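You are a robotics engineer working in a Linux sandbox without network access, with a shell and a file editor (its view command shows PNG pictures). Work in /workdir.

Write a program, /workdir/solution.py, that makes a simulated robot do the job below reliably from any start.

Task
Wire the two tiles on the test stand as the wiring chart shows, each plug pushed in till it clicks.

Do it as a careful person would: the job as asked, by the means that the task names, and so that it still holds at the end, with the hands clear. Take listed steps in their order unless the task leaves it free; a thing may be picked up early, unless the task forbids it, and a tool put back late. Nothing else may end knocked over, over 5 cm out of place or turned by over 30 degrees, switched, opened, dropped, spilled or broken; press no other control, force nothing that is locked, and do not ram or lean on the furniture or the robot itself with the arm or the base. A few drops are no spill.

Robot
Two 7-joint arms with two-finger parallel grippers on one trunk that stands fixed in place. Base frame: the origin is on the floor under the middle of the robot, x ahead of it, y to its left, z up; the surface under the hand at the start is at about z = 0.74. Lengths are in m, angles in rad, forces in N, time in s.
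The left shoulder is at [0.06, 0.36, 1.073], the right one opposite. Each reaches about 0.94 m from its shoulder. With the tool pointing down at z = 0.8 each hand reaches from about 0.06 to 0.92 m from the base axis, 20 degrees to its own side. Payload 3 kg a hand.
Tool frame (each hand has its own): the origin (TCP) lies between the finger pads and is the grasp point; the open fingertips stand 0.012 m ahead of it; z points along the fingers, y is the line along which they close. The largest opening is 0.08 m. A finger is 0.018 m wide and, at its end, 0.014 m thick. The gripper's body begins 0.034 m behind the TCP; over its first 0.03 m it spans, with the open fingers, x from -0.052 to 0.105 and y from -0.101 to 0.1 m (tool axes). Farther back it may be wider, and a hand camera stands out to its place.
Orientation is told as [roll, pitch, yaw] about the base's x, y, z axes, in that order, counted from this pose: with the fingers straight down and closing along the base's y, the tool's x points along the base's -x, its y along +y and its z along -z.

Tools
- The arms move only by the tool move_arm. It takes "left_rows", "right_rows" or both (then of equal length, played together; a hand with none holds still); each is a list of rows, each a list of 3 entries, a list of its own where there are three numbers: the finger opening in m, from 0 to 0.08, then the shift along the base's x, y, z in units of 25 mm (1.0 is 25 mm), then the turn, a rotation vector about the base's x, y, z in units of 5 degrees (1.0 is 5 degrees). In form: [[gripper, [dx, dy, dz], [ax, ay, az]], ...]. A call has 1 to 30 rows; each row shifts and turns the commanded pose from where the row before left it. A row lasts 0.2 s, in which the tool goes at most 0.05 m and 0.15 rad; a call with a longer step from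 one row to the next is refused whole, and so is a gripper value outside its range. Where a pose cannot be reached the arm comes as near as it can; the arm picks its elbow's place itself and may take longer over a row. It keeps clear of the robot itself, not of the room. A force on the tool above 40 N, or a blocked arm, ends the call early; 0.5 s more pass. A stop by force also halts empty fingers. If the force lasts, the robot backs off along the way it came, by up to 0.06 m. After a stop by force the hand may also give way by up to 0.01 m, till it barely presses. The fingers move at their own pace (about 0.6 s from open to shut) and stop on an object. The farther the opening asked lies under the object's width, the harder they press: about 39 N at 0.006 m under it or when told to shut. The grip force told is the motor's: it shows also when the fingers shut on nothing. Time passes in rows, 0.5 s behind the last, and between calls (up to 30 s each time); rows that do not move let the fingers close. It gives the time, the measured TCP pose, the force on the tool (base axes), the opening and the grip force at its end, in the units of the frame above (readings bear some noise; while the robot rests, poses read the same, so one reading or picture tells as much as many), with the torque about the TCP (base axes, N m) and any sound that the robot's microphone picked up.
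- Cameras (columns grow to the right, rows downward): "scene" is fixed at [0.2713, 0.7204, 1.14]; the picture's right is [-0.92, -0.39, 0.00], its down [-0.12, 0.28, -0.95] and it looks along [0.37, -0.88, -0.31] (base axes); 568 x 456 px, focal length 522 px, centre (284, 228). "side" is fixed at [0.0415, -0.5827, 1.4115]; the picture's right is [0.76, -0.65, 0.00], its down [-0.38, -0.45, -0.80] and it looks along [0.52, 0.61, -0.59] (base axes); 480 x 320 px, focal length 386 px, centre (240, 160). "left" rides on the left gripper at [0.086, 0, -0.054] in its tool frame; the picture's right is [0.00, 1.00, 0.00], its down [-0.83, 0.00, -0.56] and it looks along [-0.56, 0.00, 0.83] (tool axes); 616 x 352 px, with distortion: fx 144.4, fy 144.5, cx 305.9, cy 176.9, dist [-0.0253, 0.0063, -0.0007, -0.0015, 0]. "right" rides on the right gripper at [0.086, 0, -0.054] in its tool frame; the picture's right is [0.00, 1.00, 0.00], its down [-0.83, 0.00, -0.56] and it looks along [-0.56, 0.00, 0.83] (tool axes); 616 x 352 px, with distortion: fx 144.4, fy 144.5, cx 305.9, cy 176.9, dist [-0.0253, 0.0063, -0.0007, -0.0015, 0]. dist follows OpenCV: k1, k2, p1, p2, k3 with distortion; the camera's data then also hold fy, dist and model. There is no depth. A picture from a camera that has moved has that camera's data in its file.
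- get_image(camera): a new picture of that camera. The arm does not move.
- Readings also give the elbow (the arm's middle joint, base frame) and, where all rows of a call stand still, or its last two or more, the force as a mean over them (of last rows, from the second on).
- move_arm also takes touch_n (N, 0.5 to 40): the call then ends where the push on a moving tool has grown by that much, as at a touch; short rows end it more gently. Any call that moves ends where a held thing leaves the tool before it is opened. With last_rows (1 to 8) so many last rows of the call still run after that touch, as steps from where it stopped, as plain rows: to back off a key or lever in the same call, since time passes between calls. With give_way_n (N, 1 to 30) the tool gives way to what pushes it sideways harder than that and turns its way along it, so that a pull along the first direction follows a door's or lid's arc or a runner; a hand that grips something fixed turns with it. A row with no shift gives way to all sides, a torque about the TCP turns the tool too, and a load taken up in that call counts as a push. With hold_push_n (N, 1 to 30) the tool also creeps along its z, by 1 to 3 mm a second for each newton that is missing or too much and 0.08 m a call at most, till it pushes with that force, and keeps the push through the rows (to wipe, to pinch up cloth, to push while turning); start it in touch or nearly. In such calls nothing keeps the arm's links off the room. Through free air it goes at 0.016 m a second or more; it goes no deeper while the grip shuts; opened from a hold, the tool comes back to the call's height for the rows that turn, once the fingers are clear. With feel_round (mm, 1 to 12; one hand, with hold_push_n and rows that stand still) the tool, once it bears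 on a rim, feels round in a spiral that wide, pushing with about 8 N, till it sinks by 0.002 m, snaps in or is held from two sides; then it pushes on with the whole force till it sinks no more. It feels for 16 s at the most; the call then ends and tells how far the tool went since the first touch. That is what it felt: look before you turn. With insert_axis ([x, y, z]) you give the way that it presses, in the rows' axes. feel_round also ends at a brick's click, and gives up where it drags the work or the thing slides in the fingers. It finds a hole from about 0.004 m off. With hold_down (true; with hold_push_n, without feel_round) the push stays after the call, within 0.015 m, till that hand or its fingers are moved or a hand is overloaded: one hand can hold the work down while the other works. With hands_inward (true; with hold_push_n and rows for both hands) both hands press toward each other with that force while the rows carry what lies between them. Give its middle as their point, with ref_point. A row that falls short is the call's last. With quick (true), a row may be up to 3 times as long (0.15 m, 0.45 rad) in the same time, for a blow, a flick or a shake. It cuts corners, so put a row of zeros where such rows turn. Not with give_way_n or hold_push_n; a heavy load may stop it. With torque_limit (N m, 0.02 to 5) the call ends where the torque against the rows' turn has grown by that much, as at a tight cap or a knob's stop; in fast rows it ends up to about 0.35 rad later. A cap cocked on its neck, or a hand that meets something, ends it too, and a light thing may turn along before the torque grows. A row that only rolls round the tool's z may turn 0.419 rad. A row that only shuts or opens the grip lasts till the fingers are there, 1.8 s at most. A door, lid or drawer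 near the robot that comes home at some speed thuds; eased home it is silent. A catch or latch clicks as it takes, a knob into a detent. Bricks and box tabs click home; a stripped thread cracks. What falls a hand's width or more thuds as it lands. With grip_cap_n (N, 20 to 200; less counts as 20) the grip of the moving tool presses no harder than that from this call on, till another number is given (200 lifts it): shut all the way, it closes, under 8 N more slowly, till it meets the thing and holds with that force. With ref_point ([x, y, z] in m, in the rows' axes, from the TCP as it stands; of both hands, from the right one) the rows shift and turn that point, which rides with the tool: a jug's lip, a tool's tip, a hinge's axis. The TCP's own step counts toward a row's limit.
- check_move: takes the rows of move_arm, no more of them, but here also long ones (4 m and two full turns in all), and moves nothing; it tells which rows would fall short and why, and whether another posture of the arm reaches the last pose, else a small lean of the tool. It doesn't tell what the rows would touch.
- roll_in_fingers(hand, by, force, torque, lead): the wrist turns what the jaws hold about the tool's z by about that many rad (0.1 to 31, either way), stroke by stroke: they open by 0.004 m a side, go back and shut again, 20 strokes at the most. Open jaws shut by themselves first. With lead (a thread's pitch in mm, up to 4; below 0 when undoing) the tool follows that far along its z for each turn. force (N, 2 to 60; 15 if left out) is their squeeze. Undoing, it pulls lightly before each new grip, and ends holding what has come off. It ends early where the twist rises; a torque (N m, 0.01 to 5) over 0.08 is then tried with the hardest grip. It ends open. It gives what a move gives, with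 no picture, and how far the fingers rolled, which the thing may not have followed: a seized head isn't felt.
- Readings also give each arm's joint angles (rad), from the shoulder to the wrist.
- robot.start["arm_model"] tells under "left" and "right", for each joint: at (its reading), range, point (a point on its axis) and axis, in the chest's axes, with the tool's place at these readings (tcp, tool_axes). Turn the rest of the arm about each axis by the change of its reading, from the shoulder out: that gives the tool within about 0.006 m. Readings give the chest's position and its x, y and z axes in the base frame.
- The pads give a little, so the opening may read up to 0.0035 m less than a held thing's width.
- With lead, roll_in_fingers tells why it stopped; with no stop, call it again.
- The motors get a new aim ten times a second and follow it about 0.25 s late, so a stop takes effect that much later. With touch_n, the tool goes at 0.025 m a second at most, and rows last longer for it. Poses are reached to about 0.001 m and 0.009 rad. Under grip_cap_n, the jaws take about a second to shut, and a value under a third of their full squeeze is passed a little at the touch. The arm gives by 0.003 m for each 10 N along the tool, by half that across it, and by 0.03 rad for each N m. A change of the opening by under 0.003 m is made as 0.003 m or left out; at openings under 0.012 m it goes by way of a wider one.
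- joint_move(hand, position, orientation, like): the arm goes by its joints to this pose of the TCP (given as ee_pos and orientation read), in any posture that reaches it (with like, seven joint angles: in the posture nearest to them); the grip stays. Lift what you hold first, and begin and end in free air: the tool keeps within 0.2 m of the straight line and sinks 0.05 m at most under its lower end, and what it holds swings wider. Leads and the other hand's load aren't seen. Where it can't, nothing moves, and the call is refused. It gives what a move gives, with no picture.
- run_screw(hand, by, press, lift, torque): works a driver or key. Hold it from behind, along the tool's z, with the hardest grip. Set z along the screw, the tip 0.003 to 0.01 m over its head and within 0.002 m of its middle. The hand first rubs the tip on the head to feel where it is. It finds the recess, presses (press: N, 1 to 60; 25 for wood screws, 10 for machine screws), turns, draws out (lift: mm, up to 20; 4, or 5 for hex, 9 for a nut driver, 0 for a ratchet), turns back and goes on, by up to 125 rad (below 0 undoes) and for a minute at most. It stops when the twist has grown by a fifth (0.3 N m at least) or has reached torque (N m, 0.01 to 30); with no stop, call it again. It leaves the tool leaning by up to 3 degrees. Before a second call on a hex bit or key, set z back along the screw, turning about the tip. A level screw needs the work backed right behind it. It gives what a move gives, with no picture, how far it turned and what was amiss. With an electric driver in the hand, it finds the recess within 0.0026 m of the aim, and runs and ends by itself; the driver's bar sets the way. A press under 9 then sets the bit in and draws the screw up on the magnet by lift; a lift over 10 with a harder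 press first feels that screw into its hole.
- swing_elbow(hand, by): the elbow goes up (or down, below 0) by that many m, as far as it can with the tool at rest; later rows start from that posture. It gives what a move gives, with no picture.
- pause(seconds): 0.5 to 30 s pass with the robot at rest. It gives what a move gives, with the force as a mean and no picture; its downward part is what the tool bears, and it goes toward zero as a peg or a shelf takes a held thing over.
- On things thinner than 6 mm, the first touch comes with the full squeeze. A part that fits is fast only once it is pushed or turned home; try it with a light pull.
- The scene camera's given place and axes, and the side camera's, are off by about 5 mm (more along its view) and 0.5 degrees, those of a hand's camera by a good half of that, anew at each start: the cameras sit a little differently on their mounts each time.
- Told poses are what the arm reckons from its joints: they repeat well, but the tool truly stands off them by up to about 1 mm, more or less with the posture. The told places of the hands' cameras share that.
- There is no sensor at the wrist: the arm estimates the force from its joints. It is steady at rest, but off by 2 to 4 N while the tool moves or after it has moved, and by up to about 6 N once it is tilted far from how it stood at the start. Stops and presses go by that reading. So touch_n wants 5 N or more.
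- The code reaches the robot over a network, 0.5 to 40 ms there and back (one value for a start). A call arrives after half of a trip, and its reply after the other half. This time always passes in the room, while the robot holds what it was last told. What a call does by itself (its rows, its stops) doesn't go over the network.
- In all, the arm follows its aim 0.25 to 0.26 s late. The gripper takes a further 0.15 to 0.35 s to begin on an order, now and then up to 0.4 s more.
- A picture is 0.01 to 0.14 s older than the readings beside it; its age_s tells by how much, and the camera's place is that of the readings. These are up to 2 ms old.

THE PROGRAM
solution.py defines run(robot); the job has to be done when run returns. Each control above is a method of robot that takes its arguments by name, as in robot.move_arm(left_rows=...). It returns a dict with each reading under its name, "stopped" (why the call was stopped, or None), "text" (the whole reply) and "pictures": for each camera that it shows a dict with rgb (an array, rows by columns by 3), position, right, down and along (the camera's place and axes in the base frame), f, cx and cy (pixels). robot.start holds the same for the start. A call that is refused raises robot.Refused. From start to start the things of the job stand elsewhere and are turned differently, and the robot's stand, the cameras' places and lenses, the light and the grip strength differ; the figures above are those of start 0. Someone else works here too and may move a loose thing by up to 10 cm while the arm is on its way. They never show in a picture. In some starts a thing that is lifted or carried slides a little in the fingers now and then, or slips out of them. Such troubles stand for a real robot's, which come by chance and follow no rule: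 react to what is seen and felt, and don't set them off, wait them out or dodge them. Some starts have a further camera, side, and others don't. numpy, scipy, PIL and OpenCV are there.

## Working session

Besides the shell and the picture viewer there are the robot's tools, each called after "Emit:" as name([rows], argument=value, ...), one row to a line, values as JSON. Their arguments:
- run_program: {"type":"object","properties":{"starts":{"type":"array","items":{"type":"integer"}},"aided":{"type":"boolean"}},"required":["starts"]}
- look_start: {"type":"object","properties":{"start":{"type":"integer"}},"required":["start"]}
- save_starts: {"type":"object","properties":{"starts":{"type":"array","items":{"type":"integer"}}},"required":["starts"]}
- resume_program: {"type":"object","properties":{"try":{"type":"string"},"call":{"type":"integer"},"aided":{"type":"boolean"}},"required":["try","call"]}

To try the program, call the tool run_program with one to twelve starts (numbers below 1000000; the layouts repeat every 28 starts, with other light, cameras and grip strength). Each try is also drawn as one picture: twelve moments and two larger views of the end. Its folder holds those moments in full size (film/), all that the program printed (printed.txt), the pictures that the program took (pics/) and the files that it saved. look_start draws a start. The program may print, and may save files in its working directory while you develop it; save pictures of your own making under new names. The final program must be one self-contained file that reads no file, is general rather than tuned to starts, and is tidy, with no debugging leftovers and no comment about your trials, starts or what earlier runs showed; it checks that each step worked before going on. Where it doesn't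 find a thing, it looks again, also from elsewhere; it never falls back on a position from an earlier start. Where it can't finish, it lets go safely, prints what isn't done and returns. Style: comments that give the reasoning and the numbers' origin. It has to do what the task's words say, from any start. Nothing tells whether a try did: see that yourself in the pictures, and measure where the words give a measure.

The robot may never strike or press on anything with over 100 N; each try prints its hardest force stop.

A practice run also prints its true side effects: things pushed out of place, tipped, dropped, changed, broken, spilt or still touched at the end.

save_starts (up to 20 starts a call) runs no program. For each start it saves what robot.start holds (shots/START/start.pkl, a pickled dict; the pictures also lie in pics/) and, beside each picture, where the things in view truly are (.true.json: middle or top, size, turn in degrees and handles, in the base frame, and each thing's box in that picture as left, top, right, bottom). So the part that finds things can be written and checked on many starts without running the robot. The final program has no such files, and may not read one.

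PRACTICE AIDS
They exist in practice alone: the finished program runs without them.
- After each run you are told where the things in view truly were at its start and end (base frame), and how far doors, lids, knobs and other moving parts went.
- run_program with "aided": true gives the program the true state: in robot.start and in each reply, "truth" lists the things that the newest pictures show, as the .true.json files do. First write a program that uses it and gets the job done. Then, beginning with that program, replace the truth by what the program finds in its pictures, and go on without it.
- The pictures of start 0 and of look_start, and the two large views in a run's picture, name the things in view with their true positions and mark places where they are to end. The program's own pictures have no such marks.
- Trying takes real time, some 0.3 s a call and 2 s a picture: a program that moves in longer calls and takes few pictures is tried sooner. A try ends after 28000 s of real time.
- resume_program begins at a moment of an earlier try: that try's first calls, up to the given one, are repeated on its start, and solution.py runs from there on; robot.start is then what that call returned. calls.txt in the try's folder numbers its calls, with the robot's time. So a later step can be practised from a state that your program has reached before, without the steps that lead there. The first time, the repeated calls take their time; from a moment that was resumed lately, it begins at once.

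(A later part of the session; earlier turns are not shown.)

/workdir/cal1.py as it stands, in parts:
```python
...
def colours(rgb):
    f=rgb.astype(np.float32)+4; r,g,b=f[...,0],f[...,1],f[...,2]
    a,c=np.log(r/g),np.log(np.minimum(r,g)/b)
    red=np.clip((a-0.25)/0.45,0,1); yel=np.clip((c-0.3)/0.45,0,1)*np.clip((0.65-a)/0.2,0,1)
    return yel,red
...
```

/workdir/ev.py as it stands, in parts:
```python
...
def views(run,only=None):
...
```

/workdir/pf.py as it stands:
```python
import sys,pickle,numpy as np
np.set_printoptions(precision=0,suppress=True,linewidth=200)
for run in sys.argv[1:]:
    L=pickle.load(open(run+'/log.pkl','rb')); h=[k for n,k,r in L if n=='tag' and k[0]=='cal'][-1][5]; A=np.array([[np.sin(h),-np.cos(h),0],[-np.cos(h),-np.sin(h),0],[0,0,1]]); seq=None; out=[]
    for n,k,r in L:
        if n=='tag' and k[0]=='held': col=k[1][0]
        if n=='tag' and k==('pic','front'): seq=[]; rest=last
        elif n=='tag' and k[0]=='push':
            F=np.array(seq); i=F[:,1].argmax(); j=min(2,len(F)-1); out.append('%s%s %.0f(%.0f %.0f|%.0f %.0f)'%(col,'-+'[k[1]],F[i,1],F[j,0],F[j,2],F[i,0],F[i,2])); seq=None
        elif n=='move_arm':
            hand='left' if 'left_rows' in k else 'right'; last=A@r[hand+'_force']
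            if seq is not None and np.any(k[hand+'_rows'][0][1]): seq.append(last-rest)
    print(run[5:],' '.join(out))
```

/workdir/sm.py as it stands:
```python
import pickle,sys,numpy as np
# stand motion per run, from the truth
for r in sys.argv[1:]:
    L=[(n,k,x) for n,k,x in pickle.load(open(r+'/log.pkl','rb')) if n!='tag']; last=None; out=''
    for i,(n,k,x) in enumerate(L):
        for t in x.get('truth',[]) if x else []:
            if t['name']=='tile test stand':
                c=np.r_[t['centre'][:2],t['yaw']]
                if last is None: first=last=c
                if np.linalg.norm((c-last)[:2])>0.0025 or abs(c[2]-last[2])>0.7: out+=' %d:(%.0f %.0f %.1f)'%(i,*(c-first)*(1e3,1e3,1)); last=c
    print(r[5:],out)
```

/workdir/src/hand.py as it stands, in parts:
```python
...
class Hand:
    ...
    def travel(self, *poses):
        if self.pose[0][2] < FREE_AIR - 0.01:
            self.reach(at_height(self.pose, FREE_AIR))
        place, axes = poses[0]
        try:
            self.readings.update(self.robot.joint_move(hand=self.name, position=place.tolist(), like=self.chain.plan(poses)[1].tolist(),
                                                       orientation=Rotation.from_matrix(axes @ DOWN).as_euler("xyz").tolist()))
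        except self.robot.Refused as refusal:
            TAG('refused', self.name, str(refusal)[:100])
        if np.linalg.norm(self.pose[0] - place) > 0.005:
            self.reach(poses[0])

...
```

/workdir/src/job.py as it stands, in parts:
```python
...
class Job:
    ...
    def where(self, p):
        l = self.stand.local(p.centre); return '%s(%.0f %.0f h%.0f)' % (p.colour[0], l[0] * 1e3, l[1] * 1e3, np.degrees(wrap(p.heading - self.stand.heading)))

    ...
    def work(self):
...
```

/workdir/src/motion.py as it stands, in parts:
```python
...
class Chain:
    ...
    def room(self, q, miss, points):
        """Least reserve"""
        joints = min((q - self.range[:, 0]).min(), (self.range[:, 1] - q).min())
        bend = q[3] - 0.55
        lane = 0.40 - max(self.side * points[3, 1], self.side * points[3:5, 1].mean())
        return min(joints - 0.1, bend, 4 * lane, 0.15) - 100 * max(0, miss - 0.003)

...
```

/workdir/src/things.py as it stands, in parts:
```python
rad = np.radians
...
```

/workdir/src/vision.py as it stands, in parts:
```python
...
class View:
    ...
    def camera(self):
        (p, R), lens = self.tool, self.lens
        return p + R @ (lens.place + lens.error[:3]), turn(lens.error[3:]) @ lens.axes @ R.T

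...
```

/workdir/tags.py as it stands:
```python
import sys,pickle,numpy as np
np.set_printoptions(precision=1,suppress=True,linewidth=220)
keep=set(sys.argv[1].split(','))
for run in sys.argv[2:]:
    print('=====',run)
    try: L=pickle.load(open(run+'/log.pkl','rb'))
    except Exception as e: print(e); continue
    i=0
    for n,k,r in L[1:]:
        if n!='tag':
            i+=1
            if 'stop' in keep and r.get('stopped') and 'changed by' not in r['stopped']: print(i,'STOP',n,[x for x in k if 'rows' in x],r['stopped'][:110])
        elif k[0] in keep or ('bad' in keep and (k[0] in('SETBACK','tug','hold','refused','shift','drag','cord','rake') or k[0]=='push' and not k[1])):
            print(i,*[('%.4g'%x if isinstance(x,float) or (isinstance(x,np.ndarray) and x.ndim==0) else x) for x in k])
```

View /workdir/v/m.png

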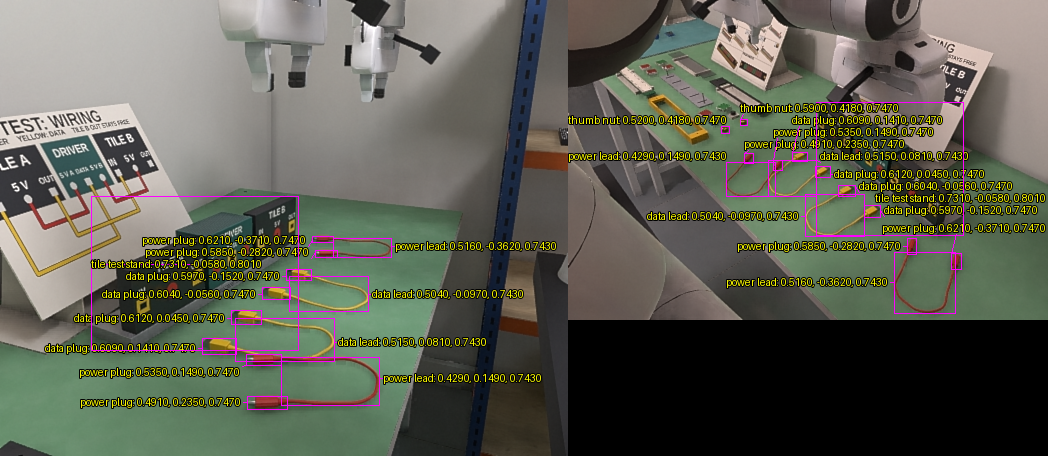

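Emit:
run_program(starts=[21,8,16,3,49,13], aided=true)

```text
start 21: the program ran to its end; ended at 603 s after 403 calls; force stops 1, the hardest at 40 N; side effects: none; picture: runs/019_start21/film.png
truly, at the start (base frame, m): power lead middle [0.479, 0.217, 0.743]; power plug middle [0.562, 0.283, 0.747], turned -78.0 degrees; power plug middle [0.582, 0.19, 0.747], turned -78.0 degrees; data lead middle [0.45, -0.03, 0.743]; data plug middle [0.541, 0.028, 0.747], turned -84.0 degrees; data plug middle [0.55, -0.067, 0.747], turned -84.0 degrees; data lead middle [0.462, -0.095, 0.744]; data plug middle [0.545, -0.026, 0.747], turned -77.0 degrees; data plug middle [0.567, -0.119, 0.747], turned -76.0 degrees; power lead middle [0.42, -0.278, 0.743]; power plug middle [0.47, -0.184, 0.747], turned -55.0 degrees; power plug middle [0.525, -0.263, 0.747], turned -55.0 degrees; thumb nut middle [0.54, 0.468, 0.747], turned -90.0 degrees; tile test stand middle [0.704, 0.029, 0.801], turned -93.0 degrees; thumb nut middle [0.47, 0.468, 0.747], turned -90.0 degrees; buzzer middle [0.54, 0.53, 0.753], turned -90.0 degrees
truly, at the end (base frame, m): power lead middle [0.575, 0.135, 0.787]; power plug middle [0.649, 0.077, 0.802], turned -96.0 degrees; power plug middle [0.656, 0.191, 0.802], turned -90.0 degrees; data lead middle [0.588, 0.146, 0.781]; data plug middle [0.649, 0.032, 0.802], turned -95.0 degrees; data plug middle [0.661, 0.253, 0.802], turned -92.0 degrees; data lead middle [0.566, 0.036, 0.784]; data plug middle [0.655, 0.129, 0.802], turned -92.0 degrees; data plug middle [0.644, -0.066, 0.802], turned -94.0 degrees; power lead middle [0.567, -0.054, 0.784]; power plug middle [0.639, -0.128, 0.802], turned -94.0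 degrees; power plug middle [0.645, -0.012, 0.802], turned -93.0 degrees; thumb nut middle [0.47, 0.468, 0.747], turned -90.0 degrees; thumb nut middle [0.54, 0.468, 0.747], turned -90.0 degrees; controller card middle [0.468, 0.53, 0.747], turned -90.0 degrees; buzzer middle [0.54, 0.53, 0.753], turned -90.0 degrees
All four leads clicked home.

start 8: the program ran to its end; ended at 599 s after 421 calls; force stops 0; side effects: none; picture: runs/019_start8/film.png
truly, at the start (base frame, m): power lead middle [0.426, 0.211, 0.743]; power plug middle [0.526, 0.247, 0.747], turned -97.0 degrees; power plug middle [0.515, 0.152, 0.747], turned -96.0 degrees; data lead middle [0.563, 0.066, 0.743]; data plug middle [0.657, 0.117, 0.747], turned -88.0 degrees; data plug middle [0.66, 0.021, 0.747], turned -88.0 degrees; data lead middle [0.539, -0.078, 0.743]; data plug middle [0.647, -0.08, 0.747], turned -118.0 degrees; data plug middle [0.603, -0.165, 0.747], turned -117.0 degrees; power lead middle [0.479, -0.265, 0.743]; power plug middle [0.573, -0.217, 0.747], turned -90.0 degrees; power plug middle [0.573, -0.313, 0.747], turned -90.0 degrees; tile test stand middle [0.75, -0.071, 0.801], turned -91.0 degrees; thumb nut middle [0.59, 0.418, 0.747], turned -90.0 degrees; thumb nut middle [0.52, 0.418, 0.747], turned -90.0 degrees
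truly, at the end (base frame, m): power lead middle [0.618, 0.028, 0.789]; power plug middle [0.694, -0.025, 0.802], turned -93.0 degrees; power plug middle [0.697, 0.09, 0.802], turned -89.0 degrees; data lead middle [0.619, 0.045, 0.784]; data plug middle [0.7, 0.152, 0.802], turned -90.0 degrees; data plug middle [0.695, -0.069, 0.802], turned -93.0 degrees; data lead middle [0.611, -0.066, 0.783]; data plug middle [0.697, 0.028, 0.802], turned -90.0 degrees; data plug middle [0.692, -0.167, 0.802], turned -93.0 degrees; power lead middle [0.613, -0.157, 0.788]; power plug middle [0.688, -0.229, 0.802], turned -93.0 degrees; power plug middle [0.692, -0.113, 0.802], turned -91.0 degrees; thumb nut middle [0.52, 0.418, 0.747], turned -90.0 degrees; controller card middle [0.518, 0.48, 0.747], turned -90.0 degrees; buzzer middle [0.59, 0.48, 0.753], turned -90.0 degrees; thumb nut middle [0.59, 0.418, 0.747], turned -90.0 degrees
All four leads clicked home.

start 16: the program ran to its end; ended at 638 s after 438 calls; force stops 0; side effects: none; picture: runs/019_start16/film.png
truly, at the start (base frame, m): power lead middle [0.651, 0.275, 0.743]; power plug middle [0.757, 0.275, 0.747], turned -117.0 degrees; power plug middle [0.714, 0.189, 0.747], turned -117.0 degrees; data lead middle [0.574, 0.004, 0.744]; data plug middle [0.656, 0.078, 0.747], turned -67.0 degrees; data plug middle [0.677, -0.013, 0.747], turned -73.0 degrees; data lead middle [0.592, -0.099, 0.743]; data plug middle [0.696, -0.082, 0.747], turned -107.0 degrees; data plug middle [0.671, -0.174, 0.747], turned -108.0 degrees; power lead middle [0.516, -0.261, 0.743]; power plug middle [0.596, -0.193, 0.747], turned -76.0 degrees; power plug middle [0.619, -0.286, 0.747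], turned -76.0 degrees; thumb nut middle [0.62, 0.418, 0.747], turned -90.0 degrees; thumb nut middle [0.69, 0.418, 0.747], turned -90.0 degrees; tile test stand middle [0.81, -0.018, 0.801], turned -90.0 degrees; buzzer middle [0.69, 0.48, 0.753], turned -90.0 degrees
truly, at the end (base frame, m): power lead middle [0.694, 0.05, 0.797]; power plug middle [0.753, 0.027, 0.802], turned -90.0 degrees; power plug middle [0.754, 0.142, 0.802], turned -88.0 degrees; data lead middle [0.677, 0.094, 0.785]; data plug middle [0.757, 0.204, 0.802], turned -89.0 degrees; data plug middle [0.755, -0.017, 0.802], turned -93.0 degrees; data lead middle [0.683, -0.014, 0.778]; data plug middle [0.754, -0.115, 0.802], turned -92.0 degrees; data plug middle [0.756, 0.08, 0.802], turned -90.0 degrees; power lead middle [0.677, -0.104, 0.786]; power plug middle [0.751, -0.177, 0.802], turned -92.0 degrees; power plug middle [0.753, -0.061, 0.802], turned -90.0 degrees; thumb nut middle [0.62, 0.418, 0.747], turned -90.0 degrees; controller card middle [0.618, 0.48, 0.747], turned -90.0 degrees; sign surround middle [0.53, 0.585, 0.752], turned -90.0 degrees; red dot matrix block middle [0.618, 0.545, 0.747], turned -80.0 degrees
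All four leads clicked home.

start 3: the program ran to its end; ended at 663 s after 461 calls; force stops 0; side effects: none; picture: runs/019_start3/film.png
truly, at the start (base frame, m): power lead middle [0.535, 0.086, 0.744]; power plug middle [0.625, 0.144, 0.747], turned -83.0 degrees; power plug middle [0.634, 0.048, 0.747], turned -83.0 degrees; data lead middle [0.608, 0.081, 0.743]; data plug middle [0.7, 0.138, 0.747], turned -85.0 degrees; data plug middle [0.709, 0.042, 0.747], turned -85.0 degrees; data lead middle [0.603, -0.106, 0.743]; data plug middle [0.699, -0.061, 0.747], turned -92.0 degrees; data plug middle [0.7, -0.157, 0.747], turned -92.0 degrees; power lead middle [0.608, -0.141, 0.744]; power plug middle [0.71, -0.111, 0.747], turned -99.0 degrees; power plug middle [0.692, -0.205, 0.747], turned -102.0 degrees; thumb nut middle [0.62, 0.418, 0.747], turned -90.0 degrees; thumb nut middle [0.69, 0.418, 0.747], turned -90.0 degrees; controller card middle [0.618, 0.48, 0.747], turned -90.0 degrees; buzzer middle [0.69, 0.48, 0.753], turned -90.0 degrees
truly, at the end (base frame, m): power lead middle [0.664, 0.042, 0.783]; power plug middle [0.757, 0.097, 0.802], turned -91.0 degrees; power plug middle [0.754, -0.019, 0.802], turned -91.0 degrees; data lead middle [0.683, 0.05, 0.778]; data plug middle [0.761, 0.158, 0.802], turned -90.0 degrees; data plug middle [0.756, -0.063, 0.802], turned -93.0 degrees; data lead middle [0.673, -0.062, 0.782]; data plug middle [0.758, 0.034, 0.802], turned -90.0 degrees; data plug middle [0.754, -0.161, 0.802], turned -92.0 degrees; power lead middle [0.66, -0.165, 0.785]; power plug middle [0.754, -0.107, 0.802], turned -91.0 degrees; power plug middle [0.751, -0.223, 0.802], turned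 -91.0 degrees; thumb nut middle [0.62, 0.418, 0.747], turned -90.0 degrees; controller card middle [0.618, 0.48, 0.747], turned -90.0 degrees; sign surround middle [0.53, 0.585, 0.752], turned -90.0 degrees; red dot matrix block middle [0.618, 0.545, 0.747], turned -80.0 degrees
All four leads clicked home.

start 49: the program ran to its end; ended at 595 s after 407 calls; force stops 0; side effects: none; picture: runs/019_start49/film.png
truly, at the start (base frame, m): power lead middle [0.479, 0.217, 0.743]; power plug middle [0.562, 0.283, 0.747], turned -78.0 degrees; power plug middle [0.582, 0.19, 0.747], turned -78.0 degrees; data lead middle [0.45, -0.03, 0.743]; data plug middle [0.541, 0.028, 0.747], turned -84.0 degrees; data plug middle [0.55, -0.067, 0.747], turned -84.0 degrees; data lead middle [0.462, -0.095, 0.744]; data plug middle [0.545, -0.026, 0.747], turned -77.0 degrees; data plug middle [0.567, -0.119, 0.747], turned -76.0 degrees; power lead middle [0.42, -0.278, 0.743]; power plug middle [0.47, -0.184, 0.747], turned -55.0 degrees; power plug middle [0.525, -0.263, 0.747], turned -55.0 degrees; tile test stand middle [0.704, 0.029, 0.801], turned -93.0 degrees; wiring chart middle [0.879, 0.02, 0.898], turned -90.0 degrees; thumb nut middle [0.54, 0.468, 0.747], turned -90.0 degrees; thumb nut middle [0.47, 0.468, 0.747], turned -90.0 degrees
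truly, at the end (base frame, m): power lead middle [0.575, 0.134, 0.787]; power plug middle [0.65, 0.076, 0.802], turned -96.0 degrees; power plug middle [0.656, 0.191, 0.802], turned -90.0 degrees; data lead middle [0.588, 0.146, 0.782]; data plug middle [0.649, 0.033, 0.802], turned -95.0 degrees; data plug middle [0.662, 0.253, 0.802], turned -93.0 degrees; data lead middle [0.565, 0.035, 0.784]; data plug middle [0.654, 0.129, 0.802], turned -92.0 degrees; data plug middle [0.644, -0.066, 0.802], turned -94.0 degrees; power lead middle [0.565, -0.054, 0.785]; power plug middle [0.638, -0.127, 0.802], turned -95.0 degrees; power plug middle [0.644, -0.012, 0.803], turned -94.0 degrees; thumb nut middle [0.47, 0.468, 0.747], turned -90.0 degrees; thumb nut middle [0.54, 0.468, 0.747], turned -90.0 degrees; controller card middle [0.468, 0.53, 0.747], turned -90.0 degrees; buzzer middle [0.54, 0.53, 0.753], turned -90.0 degrees
All four leads clicked home.

start 13: the program ran to its end; ended at 537 s after 384 calls; force stops 0; side effects: none; picture: runs/019_start13/film.png
truly, at the start (base frame, m): power lead middle [0.52, 0.184, 0.743]; power plug middle [0.619, 0.222, 0.747], turned -96.0 degrees; power plug middle [0.609, 0.126, 0.747], turned -96.0 degrees; data lead middle [0.531, 0.054, 0.743]; data plug middle [0.639, 0.05, 0.747], turned -119.0 degrees; data plug middle [0.593, -0.035, 0.747], turned -119.0 degrees; data lead middle [0.537, -0.182, 0.743]; data plug middle [0.629, -0.14, 0.747], turned -86.0 degrees; data plug middle [0.637, -0.236, 0.747], turned -85.0 degrees; power lead middle [0.474, -0.29, 0.743]; power plug middle [0.568, -0.242, 0.747], turned -90.0 degrees; power plug middle [0.569, -0.338, 0.747], turned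 -90.0 degrees; thumb nut middle [0.57, 0.368, 0.747], turned -90.0 degrees; thumb nut middle [0.64, 0.368, 0.747], turned -90.0 degrees
truly, at the end (base frame, m): power lead middle [0.633, -0.047, 0.789]; power plug middle [0.718, -0.092, 0.802], turned -85.0 degrees; power plug middle [0.704, 0.022, 0.802], turned -81.0 degrees; data lead middle [0.634, -0.035, 0.785]; data plug middle [0.698, 0.083, 0.802], turned -81.0 degrees; data plug middle [0.725, -0.136, 0.802], turned -84.0 degrees; data lead middle [0.641, -0.14, 0.784]; data plug middle [0.713, -0.04, 0.802], turned -82.0 degrees; data plug middle [0.737, -0.233, 0.802], turned -84.0 degrees; power lead middle [0.644, -0.251, 0.787]; power plug middle [0.729, -0.18, 0.802], turned -82.0 degrees; power plug middle [0.743, -0.295, 0.802], turned -83.0 degrees; controller card middle [0.568, 0.43, 0.747], turned -90.0 degrees; sign surround middle [0.48, 0.535, 0.752], turned -90.0 degrees; thumb nut middle [0.57, 0.368, 0.747], turned -90.0 degrees; red dot matrix block middle [0.568, 0.495, 0.747], turned -80.0 degrees
All four leads clicked home.
```

```bash
cd /workdir; export OMP_NUM_THREADS=1; python3 chk.py runs/019_*; python3 tags.py stop,bad runs/019_* | cut -c1-200; python3 st1.py runs/019_* | cut -c1-190; python3 pf.py runs/019_*; python3 sm.py runs/019_*
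```

```text
019_start13 OK  d (10, 14) 385 {} 
019_start16 OK  d (12, 15) 439 {'shift': 1, 'drag': 1} 
019_start21 OK  d (12, 15) 404 {'shift': 1, 'drag': 1} stops 1
019_start3 OK  d (11, 15) 462 {'shift': 3, 'drag': 2} 
019_start49 OK  d (11, 14) 408 {'shift': 1, 'drag': 1} 
019_start8 OK  d (13, 16) 422 {'drag': 1} 
===== runs/019_start13
===== runs/019_start16
60 shift r(-207 55 h-25) [-240.  100.] 25 True
300 drag left r(-287 11 h16) [-263.8   98.6] [-60. 220.] 6
304 cord 0.0022 [0.1 0.3 0.1] [ 0.6 -0.4  1.4]
===== runs/019_start21
49 shift r(-153 89 h16) [-160.  150.] -16 True
147 drag left y(-32 58 h-59) [-76.7 142.2] [-80. 260.] 18
151 cord 0.0022 [-0.3 -0.2  0.4] [-0.1 -0.6  0.7]
367 STOP move_arm ['right_rows'] stopped in row 2 (right hand): the force on the tool passed its limit at 40 N (the readings are from after the
===== runs/019_start3
49 shift y(-1 72 h-1) [  0. 120.] 1 True
67 shift r(-108 137 h7) [-130.  160.] -7 True
167 drag left r(-109 82 h14) [-91.4 145.2] [-100.  230.] 17
172 cord 0.0022 [-0.6  0.1 -0.3] [-0.3 -0.7  1.7]
180 shift r(48 58 h-8) [ 50. 160.] 8 True
362 drag right r(-1 90 h17) [ 18.1 153.4] [110. 210.] 13
366 cord 0.0021 [-0.3  0.3  0.1] [ 0.1 -0.6 -0.2]
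===== runs/019_start49
49 shift r(-153 89 h16) [-160.  150.] -16 True
148 drag left y(-34 64 h-60) [-76.5 137.8] [-70. 250.] 11
152 cord 0.0023 [-0.  -0.4  0.7] [ 0.1 -0.2  0.3]
===== runs/019_start8
154 drag right y(12 60 h-25) [-11.5 106.7] [-90. 190.] -27
158 cord 0.0022 [-0.3  0.6  0.8] [-1.9  0.3  2.3]
019_start16 323 r slid [-0.7  0.3 -0.3] pitch 4.0 like 1.05 | true tilt 93 dz -9.0 | pick ('r(-97 151 h80)', array([ 0., 27.])) fit (np.float64(3.8), -30)
019_start16 404 r slid [-0.1  0.3 -1.4] pitch -6.2 like 1.04 | true tilt 91 dz -9.8 | pick ('r(266 137 h-45)', array([ 0., 27.])) fit (np.float64(0.3), -3)
019_start21 292 r slid [-0.5  0.7 -0.1] pitch -3.6 like 1.04 | true tilt 90 dz -8.4 | pick ('r(-247 113 h27)', array([ 0., 27.])) fit (np.float64(0.4), -1)
019_start49 374 r slid [-0.7 -0.   0.1] pitch -4.0 like 1.03 | true tilt 90 dz -7.4 | pick ('r(292 112 h-41)', array([ 0., 27.])) fit (np.float64(1.0), -1)
(-0.17354293911648752, '019_start16', 214, 'left', [0.67, -0.17, 0.93])
(-0.14658933390470175, '019_start13', 176, 'left', [0.63, -0.15, 0.93])
(-0.06938030891031169, '019_start49', 107, 'left', [0.55, -0.07, 0.93])
(-0.06914102433721019, '019_start21', 107, 'left', [0.55, -0.07, 0.93])
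(-0.06112168567336024, '019_start3', 239, 'left', [0.65, -0.06, 0.93])
(-0.041466907737071235, '019_start3', 126, 'right', [0.7, 0.04, 0.93])
(-0.04064693387046421, '019_start13', 312, 'left', [0.72, -0.04, 0.98])
(-0.02511366957539631, '019_start8', 114, 'right', [0.66, 0.03, 0.93])
019_start13 y+ 27(-3 1|-8 7) y+ 15(-0 -0|-1 1) y+ 15(-2 2|-1 4) y+ 21(-1 2|-6 4) r+ 21(-3 2|-8 5) r+ 20(-2 1|-6 3) r+ 11(-2 1|-3 2) r+ 12(1 -1|1 0)
019_start16 y+ 18(0 2|5 4) y+ 18(-2 1|-3 2) y+ 12(-3 2|-1 3) y+ 11(2 0|1 1) r+ 15(1 2|-1 4) r+ 11(0 1|-2 1) r+ 19(1 2|2 4) r+ 17(2 1|4 3)
019_start21 y+ 15(-0 -3|-4 1) y+ 18(-4 1|-4 4) y+ 15(-0 1|-2 0) y+ 13(-0 -2|3 0) r+ 17(1 -0|-1 1) r+ 15(-1 -2|-4 1) r+ 13(1 3|2 3) r+ 12(1 -0|2 0)
019_start3 y+ 12(-3 2|-4 3) y+ 18(-0 0|3 4) y+ 18(-0 -0|1 2) y+ 20(-1 -1|-3 4) r+ 14(-2 4|-1 3) r+ 17(-4 3|-4 3) r+ 21(1 4|2 6) r+ 14(2 0|5 3)
019_start49 y+ 15(-1 2|-3 4) y+ 20(-0 0|-2 4) y+ 19(-2 -1|-3 -1) y+ 15(-1 -3|-0 0) r+ 10(-2 3|-4 2) r+ 10(-1 4|-2 4) r+ 10(-2 -0|-2 0) r+ 8(-0 1|0 2)
019_start8 y+ 16(-2 -2|-3 2) y+ 17(1 -1|3 1) y+ 10(2 -2|1 0) y+ 18(-1 0|2 0) r+ 15(-2 -0|-2 0) r+ 13(-2 1|-2 2) r+ 20(-1 1|0 4) r+ 19(-2 -0|2 1)
019_start13 
019_start16 
019_start21 
019_start3 
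019_start49 
019_start8 
```

```bash
mkdir -p /workdir/fin; cd /workdir; cp -r src old/src019; cat > fin/a_base.py <<'E'
"""Wire the two tiles on the test stand as the wiring chart shows.

Each of the eight plugs goes through the same steps:
  1. A hand camera looks down on the bench. The loose plugs are found, and paired by following their cords.
  2. A plug that the fingers cannot get at, or that the next cord would bury, is first moved to a free place.
  3. One hand takes the plug by its body, brings it before the socket and looks at how it sits in the fingers.
  4. The other hand holds the light stand down while the first pushes the plug in, until the click is heard.
A step that does not work raises Setback. The hands then let go, and the job goes on from a new look at the bench.

Units are m, rad and N. A pose is (place, axes) in the base frame, with the axes as the columns of a matrix.
Places near the stand are given as u (to the right along its face), d (out from the face), h (above the sockets).
"""
from collections import namedtuple
from contextlib import contextmanager, suppress
from itertools import combinations, product

import cv2
import numpy as np
from numpy import radians as rad
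from scipy.ndimage import map_coordinates
from scipy.optimize import least_squares
from scipy.spatial.transform import Rotation

# ----------------------------------------------------------------------------------------------------------------------
# The things of the job. Their sizes are measured in the hand cameras' pictures; their places are found each time.
# ----------------------------------------------------------------------------------------------------------------------

TABLE = 0.74                     # the bench top, from the robot's description
SOCKET_HEIGHT = 0.062            # the row of sockets above the bench
STAND_BOX = ((-0.25, -0.085, -SOCKET_HEIGHT), (0.25, 0.0, 0.06))        # two opposite corners, as u, d, h
SOCKETS = {"tile A IN": -0.222, "tile A 5V": -0.160, "tile A OUT": -0.098,          # u of each socket
           "driver 5V A": -0.044, "driver DATA": 0.0, "driver 5V B": 0.044,
           "tile B IN": 0.098, "tile B 5V": 0.160, "tile B OUT": 0.222}

# What the chart shows: yellow leads carry data, red ones 5 V, and tile B OUT stays free. Yellow comes first, because
# the red leads join nearer sockets, so that their slack stands out before the yellow sockets between them.
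CHART = [("yellow", ("tile A IN", "driver DATA")), ("yellow", ("tile A OUT", "tile B IN")),
         ("red", ("tile A 5V", "driver 5V A")), ("red", ("driver 5V B", "tile B 5V"))]
COLOURS = ("yellow", "red")
OTHER_COLOUR = {"yellow": "red", "red": "yellow"}
SOCKET_COLOUR = {name: "red" if "5V" in name else "yellow" for name in SOCKETS}

CORD = 0.305                                 # a cord's length between the strain reliefs
TAIL = 0.024                                 # from the middle of a plug's body back to where the cord comes out
TIP = {"yellow": 0.026, "red": 0.024}        # from the middle of the body forward to the tip of the metal nose
WIDTH = {"yellow": 0.0151, "red": 0.0125}    # the opening that the gripper reads when it holds the body
LYING = 0.007                                # the axis of a lying plug above the bench: half of the body's height

# ----------------------------------------------------------------------------------------------------------------------
# Geometry
# ----------------------------------------------------------------------------------------------------------------------

UP = np.array([0.0, 0.0, 1.0])
DOWN = np.diag([-1.0, 1.0, -1.0])            # the tool's axes at orientation [0, 0, 0]


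def along(heading):
    return np.array([np.cos(heading), np.sin(heading), 0.0])


def wrap(angle):
    return (angle + np.pi) % (2 * np.pi) - np.pi


def lack(value, wanted):
    """By how much a value falls short of the wanted one, or 0."""
    return np.maximum(0, wanted - value)


def turn(vector):
    return cv2.Rodrigues(np.asarray(vector, float))[0]


def turn_between(a, b):
    return Rotation.from_matrix(b @ a.T).as_rotvec()


def leaning(heading, tilt):
    """The tool's axes with the fingers tilted from straight down toward the heading, and the camera behind them."""
    return turn(UP * heading) @ turn([0, -tilt, 0]) @ DOWN


def at_height(pose, z):
    return np.r_[pose[0][:2], z], pose[1]


def shifted(pose, shift):
    return pose[0] + shift, pose[1]


def between(a, b, step, angle):
    """The poses on the straight way from a (left out) to b, no farther apart than the step and the angle."""
    shift, spin = b[0] - a[0], turn_between(a[1], b[1])
    n = int(max(1, np.ceil(np.linalg.norm(shift) / step), np.ceil(np.linalg.norm(spin) / angle)))
    return [(a[0] + shift * k / n, turn(spin * k / n) @ a[1]) for k in range(1, n + 1)]


def box_points(*spans):
    """Points that fill a box, at most 12 mm apart: less than a plug's width, so that no plug slips between them."""
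    axes = [np.linspace(a, b, int(np.ceil((b - a) / 0.012)) + 1) for a, b in spans]
    return np.stack(np.meshgrid(*axes), -1).reshape(-1, 3)


def lattice(origin, a, b, span_a, span_b, step):
    """A raster of points on a plane, with its columns along a and its rows along b."""
    columns, rows = np.meshgrid(np.arange(*span_a, step), np.arange(*span_b, step))
    return origin + columns[..., None] * a + rows[..., None] * b


class Stand:
    """The stand's frame. The origin is the mouth of the DATA socket, and the heading is the way the plugs go in."""

    def __init__(self, origin, heading):
        self.origin, self.heading = np.array(origin, float), heading
        self.inward, self.right = along(heading), along(heading - np.pi / 2)
        self.axes = np.array([self.right, -self.inward, UP])

    def point(self, u, d=0.0, h=0.0):
        return self.origin + np.array([u, d, h]) @ self.axes

    def lying(self, u, d=0.0):
        """The middle of a plug that lies on the bench there."""
        return self.point(u, d, LYING - SOCKET_HEIGHT)

    def local(self, points):
        return (points - self.origin) @ self.axes.T


class Plug:
    """A plug: the middle of its body, where its nose points (pitch > 0 is nose up), and its socket if it is in one."""

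    def __init__(self, colour, centre, heading, pitch=0.0, socket=None):
        self.colour, self.centre, self.heading, self.pitch = colour, np.array(centre, float), wrap(heading), pitch
        self.axes = turn(UP * heading) @ turn([0, -pitch, 0])
        self.socket, self.likeness = socket, 0.0

    def coincides(self, other):
        """Two plugs cannot be nearer than a body's width, so these are two findings of one."""
        return np.linalg.norm(self.centre - other.centre) < 0.013


E
cat > fin/b_vision.py <<'E'
# ----------------------------------------------------------------------------------------------------------------------
# Pictures. Only the hand cameras are used: they come near enough for the 2 mm that a socket forgives.
# ----------------------------------------------------------------------------------------------------------------------

def ramp(x, zero, one):
    return np.clip((x - zero) / (one - zero), 0, 1)


def distance_to(mask):
    return cv2.distanceTransform((~mask).astype(np.uint8), cv2.DIST_L2, 5)


def colour_cast(rgb):
    """A camera's tint: that of the picture's bright, nearly grey pixels (walls, chart, gripper), narrowed in steps."""
    logs = np.log(rgb.reshape(-1, 3).astype(np.float32) + 4)
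    tints, bright, cast = logs - logs.mean(1, keepdims=True), logs.mean(1), np.zeros(3, np.float32)
    tints = tints[(bright > np.median(bright)) & (logs.max(1) < np.log(254))]
    for width in (0.2, 0.12, 0.08):
        grey = tints[np.abs(tints - cast).max(1) < width]
        if len(grey):
            cast = np.median(grey, 0)
    return np.exp(cast)


class Camera:
    """A hand camera in its tool's frame. Its error (a shift and a turn) is what the mount is off the told place."""

    def __init__(self, picture, tool):
        axes = Rotation.from_matrix([picture["right"], picture["down"], picture["along"]]).as_matrix()
        self.place, self.axes = (np.array(picture["position"]) - tool[0]) @ tool[1], axes @ tool[1]
        self.error = np.zeros(6)
        self.focal = np.array([picture["f"], picture.get("fy", picture["f"])])
        self.middle = np.array([picture["cx"], picture["cy"]])
        self.dist = np.array(picture.get("dist", np.zeros(5)), float)
        self.cast = colour_cast(picture["rgb"])


class View:
    """A picture with the tool's pose, and maps of how red and how yellow each pixel is, from 0 to 1."""

    def __init__(self, rgb, camera, tool):
        self.camera, self.tool = camera, tool
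        self.rgb = rgb / camera.cast
        # Ratios of the channels do not change with the light; the 4 keeps the grain of dark pixels out of them.
        # The ramps run from just above the green mat and the grey things to just below the leads' own colours.
        r, g, b = np.log(self.rgb + 4).transpose(2, 0, 1)
        self.maps = {"red": ramp(r - g - 0.6 * np.maximum(g - b - 0.2, 0), 0.05, 0.35),
                     "yellow": ramp(np.minimum(r, g) - b, 0.3, 0.75) * ramp(r - g, 0.65, 0.45),
                     "warmth": self.rgb[..., 0] - self.rgb[..., 2]}

    def silhouette(self, colour, pale):
        """The map of a colour with edges that stay in place however blurred the picture is."""
        hue, warmth = self.maps[colour], self.maps["warmth"]
        if pale:        # a plug in the fingers is shaded and glossy, and there is only the dark stand behind it
            r, g, b = np.log(self.rgb + 12).transpose(2, 0, 1)
            hue = {"red": ramp(r - g - 0.6 * np.maximum(g - b - 0.15, 0), 0.04, 0.16),
                   "yellow": ramp(np.minimum(r, g) - b, 0.17, 0.32) * ramp(r - g, 0.55, 0.35)}[colour]
        # Warmth mixes linearly in a blur, so the true edge lies where it has fallen to about half of that nearby.
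        full = np.maximum(cv2.dilate(cv2.GaussianBlur(warmth, (0, 0), 0.7), np.ones((5, 5))), 10)
        return np.maximum(np.minimum(hue, ramp(warmth / full, 0.225, 0.725)), cv2.erode(hue, np.ones((5, 5))))

    @property
    def eye(self):
        return self.tool[0] + self.tool[1] @ (self.camera.place + self.camera.error[:3])

    @property
    def axes(self):
        """The picture's right, down and along, as rows."""
        return turn(self.camera.error[3:]) @ self.camera.axes @ self.tool[1].T

    def project(self, points):
        """Pixels by OpenCV's lens model. It folds back far outside the picture, so such points are marked as out."""
        seen = (points - self.eye) @ self.axes.T
        flat = seen[..., :2] / np.maximum(seen[..., 2:], 1e-4)
        x, y = np.moveaxis(np.clip(flat, -3, 3), -1, 0)
        k1, k2, p1, p2, k3 = self.camera.dist
        r = x * x + y * y
        scale = 1 + r * (k1 + r * (k2 + r * k3))
        bent = np.stack([x * scale + 2 * p1 * x * y + p2 * (r + 2 * x * x),
                         y * scale + p1 * (r + 2 * y * y) + 2 * p2 * x * y], -1)
        return np.where(np.abs(flat) < 3, bent * self.camera.focal + self.camera.middle, -99)

    def rays(self, pixels):
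        bent = (pixels - self.camera.middle) / self.camera.focal
        flat = cv2.undistortPoints(bent[:, None], np.eye(3), self.camera.dist)[:, 0]
        rays = np.c_[flat, np.ones(len(flat))] @ self.axes
        return rays / np.linalg.norm(rays, axis=1)[:, None]

    def sample(self, name, points):
        """A map's values at points in the room. Over a lattice, that is a picture without perspective."""
        return map_coordinates(self.maps[name], np.moveaxis(self.project(points), -1, 0)[::-1], order=1)

    def shows(self, points, border=8):
        pixels = self.project(points)
        return ((pixels > border) & (pixels < np.array(self.rgb.shape[1::-1]) - border)).all(-1)


# ----------------------------------------------------------------------------------------------------------------------
# Finding the stand by its sockets
# ----------------------------------------------------------------------------------------------------------------------

def search_stand(view):
    """Slide the row of coloured sockets over all that the arms reach. Gives (score, stand); a socket adds up to 1."""
    step = 0.002
    points = lattice(UP * (TABLE + SOCKET_HEIGHT), along(0), along(np.pi / 2), (0.35, 1.1), (-0.65, 0.65), step)
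    spots = {}
    for colour in COLOURS:      # spots of a socket's size stand out, large patches of the same colour do not
        image = view.sample(colour, points)
        fine, coarse = (cv2.GaussianBlur(image, (0, 0), size / step) for size in (0.006, 0.03))
        spots[colour] = np.tanh(2.5 * (fine - coarse))
    best = (0, None)
    for heading in rad(np.arange(-30, 31)):
        cells = along(heading - np.pi / 2)[1::-1] / step
        score = sum(np.roll(spots[SOCKET_COLOUR[name]], -np.round(u * cells).astype(int), (0, 1))
                    for name, u in SOCKETS.items())
        if score.max() > best[0]:
            best = (score.max(), Stand(points.reshape(-1, 3)[score.argmax()], heading))
    return best


def socket_pattern(colour):
    """An empty socket from the front, 0.5 mm a pixel: 24 mm across, with a 6 mm round or a 13 by 9 mm square hole."""
    x, y = np.abs(np.meshgrid(*[(np.arange(64) - 31.5) * 0.5] * 2))
    if colour == "red":
        shape = (np.hypot(x, y) < 12) & (np.hypot(x, y) > 3)
    else:
        shape = (np.maximum(x, y) < 12) & ((x > 6.5) | (y > 4.5))
    return cv2.GaussianBlur(shape.astype(np.float32), (0, 0), 1.5)


def sight_sockets(view, stand, names):
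    """(view, name, pixel) for each of these sockets that shows, empty and unhidden, near its expected place."""
    sightings, step = [], 0.0005
    slack = 28                  # 14 mm each way: well under half of the distance between two sockets
    span = (-(31.5 + slack) * step, (32 + slack) * step)
    for name in names:
        middle = stand.point(SOCKETS[name])
        if not view.shows(middle, 15):
            continue
        face = view.sample("warmth", lattice(middle, stand.right, UP, span, span, step))
        match = cv2.matchTemplate(face, socket_pattern(SOCKET_COLOUR[name]), cv2.TM_CCOEFF_NORMED)
        y, x = np.unravel_index(match.argmax(), match.shape)
        # A plug or a cord in front spoils the match. The peak of a good one is refined by a parabola.
        if match[y, x] > 0.84 and 0 < x < 2 * slack and 0 < y < 2 * slack:
            dx, dy = (0.5 * (a - c) / (a - 2 * b + c - 1e-9)
                      for a, b, c in (match[y, x - 1:x + 2], match[y - 1:y + 2, x]))
            offset = step * ((x + dx - slack) * stand.right + (y + dy - slack) * UP)
            sightings.append((view, name, view.project(middle + offset)))
    return sightings


def fit_stand(stand, sightings, doubt, camera=None):
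    """Fit the stand, which may be off by the doubt, to sightings. Gives it with the median miss in pixels.

    With a camera, that camera's error is fitted too, which takes views from several places and angles.
    """
    by_view = {}
    for view, name, pixel in sightings:
        by_view.setdefault(view, []).append([SOCKETS[name], *pixel])
    tables = [(view, np.array(rows)) for view, rows in by_view.items()]

    def moved(x):
        return Stand(stand.origin + x[:3], stand.heading + x[3])

    def misses(x):
        if camera:
            camera.error = x[4:]
        guess = moved(x)
        return np.vstack([view.project(guess.origin + rows[:, :1] * guess.right) - rows[:, 1:]
                          for view, rows in tables])

    # The height is known from the bench, and the stand's ends lie 0.25 m from its middle. The robot's description
    # puts a hand camera about 3 mm and 0.3 degrees off. A sighting is taken to be good to 0.4 pixels.
    spread = np.r_[doubt, doubt, min(doubt, 0.003), doubt / 0.25, [0.003] * 3 + [0.006] * 3 if camera else []]
    x = least_squares(lambda x: np.r_[misses(x).ravel() / 0.4, x / spread], np.zeros(len(spread)),
                      x_scale=spread, loss="soft_l1").x
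    return moved(x), np.median(np.linalg.norm(misses(x), axis=1))


# ----------------------------------------------------------------------------------------------------------------------
# Finding plugs, by laying the silhouette of a model over the picture
# ----------------------------------------------------------------------------------------------------------------------

def prism(length, width, height=None):
    """Half of each kind of edge of a box or, without a height, of an eight-sided rod."""
    if height:
        return np.diag([length, width, height]) / 2
    side = width * np.tan(np.pi / 8) / 2
    return np.array([[length / 2, 0, 0]] + [[0, side * np.cos(a), side * np.sin(a)] for a in np.arange(4) * np.pi / 4])


# The coloured parts of a plug, each with its place along the axis: body, strain relief and the first bit of cord.
SOLIDS = {colour: [(0, body), (-0.019, prism(0.010, 0.007)), (-0.029, prism(0.010, 0.004))]
          for colour, body in (("yellow", prism(0.027, 0.0157, 0.0135)), ("red", prism(0.026, 0.0134)))}


def passing_distance(rays, offset, edges):
    """How far each ray passes outside a prism at this offset from the eye; below 0 where it goes through.

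    A ray and an edge span a plane. The ray misses where such a plane has the whole prism on one side.
    """
    products = np.cross(edges[:, None], np.vstack([offset, edges])).reshape(-1, 3)
    triple = np.abs(rays @ products.T).reshape(len(rays), len(edges), -1)
    sine = np.sqrt(np.maximum((edges ** 2).sum(1) - (rays @ edges.T) ** 2, 1e-12))
    return ((2 * triple[..., 0] - triple.sum(-1)) / sine).max(1)


class Patch:
    """The pixels of one view round a plug. Those where a lead of the other colour may hide it do not count."""

    def __init__(self, view, plug, close, pale):
        around = plug.centre + box_points((-0.04, 0.028), (-0.018, 0.018), (-0.016, 0.016)) @ plug.axes.T
        window = np.zeros(view.rgb.shape[:2], np.uint8)
        cv2.fillConvexPoly(window, cv2.convexHull(view.project(around).round().astype(np.int32)), 1)
        rows, columns = np.nonzero(window)
        self.eye, self.solids = view.eye, SOLIDS[plug.colour]
        self.pixel = (plug.centre - self.eye) @ view.axes[2] / view.camera.focal[0]
        image, weight = view.silhouette(plug.colour, pale), 1 - view.maps[OTHER_COLOUR[plug.colour]]
        if close:       # from nearby only the rigid body counts: whatever is thinner than 10 mm bends, and is left out
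            radius = 0.005 / self.pixel
            thin = (image > 0.5) & (distance_to(distance_to(image <= 0.5) > radius) > radius + 2)
            weight, self.solids = weight * (distance_to(thin) > 3), self.solids[:1]
        self.rays = view.rays(np.c_[columns, rows].astype(float))
        self.seen, self.weight = image[rows, columns], weight[rows, columns]

    def outside(self, plug):
        """Each pixel's distance from the model's silhouette, in pixels."""
        return np.min([passing_distance(self.rays, plug.centre + plug.axes[:, 0] * at - self.eye, edges @ plug.axes.T)
                       for at, edges in self.solids], 0) / self.pixel

    def misses(self, outside, blur):
        """Model less picture, with large differences damped, since a neighbour may reach into the patch."""
        miss = 0.5 - 0.5 * np.tanh(outside / blur) - self.seen
        return self.weight * miss / np.sqrt(1 + (miss / 0.7) ** 2)

    def likeness(self, plug):
        """How much of the picture the model explains for its area: about 1 for a plug, under 0.5 for mere cord.

        The 0.3 is about the squared, damped miss of a coloured pixel that nothing explains.
        """
        outside = self.outside(plug)
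        explained = (self.misses(np.inf, 1) ** 2).sum() - (self.misses(outside, 0.8) ** 2).sum()
        return explained / (0.3 * max(np.sqrt(self.weight[outside < 0] * 0.9 + 0.1).sum(), 1))


def fit_plug(guess, views, spread, close=False, pale=False):
    """Fit a plug to views. The spread tells how far the guess may be off: along, across, up, in heading, in pitch."""
    if not all(view.shows(guess.centre) for view in views):
        return Plug(guess.colour, guess.centre, guess.heading)
    patches = [Patch(view, guess, close, pale) for view in views]
    level, scale = turn(UP * guess.heading), np.diag(spread)[np.array(spread) > 0]

    def moved(y):
        x = y @ scale
        return Plug(guess.colour, guess.centre + level @ x[:3], guess.heading + x[3], guess.pitch + x[4])

    def misses(y, blur):
        return np.concatenate([patch.misses(patch.outside(moved(y)), blur) for patch in patches] + [0.5 * y])

    y = np.zeros(len(scale))
    for blur in (2.5, 0.8):     # a soft edge draws the model in from afar, a sharp one then settles it
        y = least_squares(misses, y, args=(blur,), ftol=1e-3, max_nfev=15).x
    found = moved(y)
    found.likeness = min(patch.likeness(found) for patch in patches)
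    return found


def likeliest(plugs):
    return max(plugs, key=lambda plug: plug.likeness)


def hidden_from(eye, stand, points, seated):
    """Which points on the bench are seen through the stand, or through a seated plug that would pass for loose."""
    (u, d, h), (eye_u, eye_d, eye_h) = np.moveaxis(stand.local(points), -1, 0), stand.local(eye)
    u_at_face = u + (eye_u - u) * np.clip(d / (d - eye_d), 0, 1)
    hidden = (d < 0.002) & (np.minimum(np.abs(u), np.abs(u_at_face)) < STAND_BOX[1][0])
    high_u, high_d = (x + (e - x) * h / (h - eye_h) for x, e in ((u, eye_u), (d, eye_d)))   # at the sockets' height
    for socket in seated:
        hidden |= (np.abs(high_u - SOCKETS[socket]) < 0.02) & (high_d > -0.015) & (high_d < 0.042)
    return hidden


def find_plugs(view, stand, colour, seated):
    """The loose plugs of a colour. One whose nose and tail are hard to tell is given both ways round."""
    step, right, out = 0.002, stand.right, -stand.inward
    points = lattice(stand.lying(stand.local(view.eye)[0]), right, out, (-0.36, 0.36), (-0.1, 0.36), step)
    hidden = hidden_from(view.eye, stand, points, seated)
    image = view.sample(colour, points) * ~hidden
    covered = view.sample(OTHER_COLOUR[colour], points) * (cv2.GaussianBlur(image, (0, 0), 3) > 0.2)

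    # Candidates have colour on the body and on the tail, and none beside the body or before the nose.
    offsets = lattice(np.zeros(3), right, out, (-0.036, 0.037), (-0.036, 0.037), step)
    headings, scores = rad(np.arange(0, 360, 15)), []
    for heading in headings:
        a, b = offsets @ along(heading), np.abs(offsets @ along(heading + np.pi / 2))
        body, beside, before, tail = (zone / zone.sum() for zone in (
            (np.abs(a) < 0.012) & (b < 0.0055), (np.abs(a) < 0.012) & (b > 0.012) & (b < 0.018),
            (a > 0.02) & (a < 0.028) & (b < 0.005), (a < -0.017) & (a > -0.034) & (b < 0.003)))
        scores.append(cv2.filter2D(image, -1, body - 0.5 * beside - 0.3 * before + 0.3 * tail)
                      + cv2.filter2D(covered, -1, 0.8 * body))

    best, plugs = np.max(scores, 0) * view.shows(points, 12) * ~hidden, []
    for _ in range(8):          # there are four plugs of a colour; the rest is room for false candidates
        cell = np.unravel_index(best.argmax(), best.shape)
        if best[cell] < 0.65:   # half of the full score
            break
        heading = headings[np.argmax([score[cell] for score in scores])]
        plugs += [fit_plug(Plug(colour, points[cell], heading + flip), [view], (0.006, 0.006, 0, 0.4, 0))
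                  for flip in (0, np.pi)]
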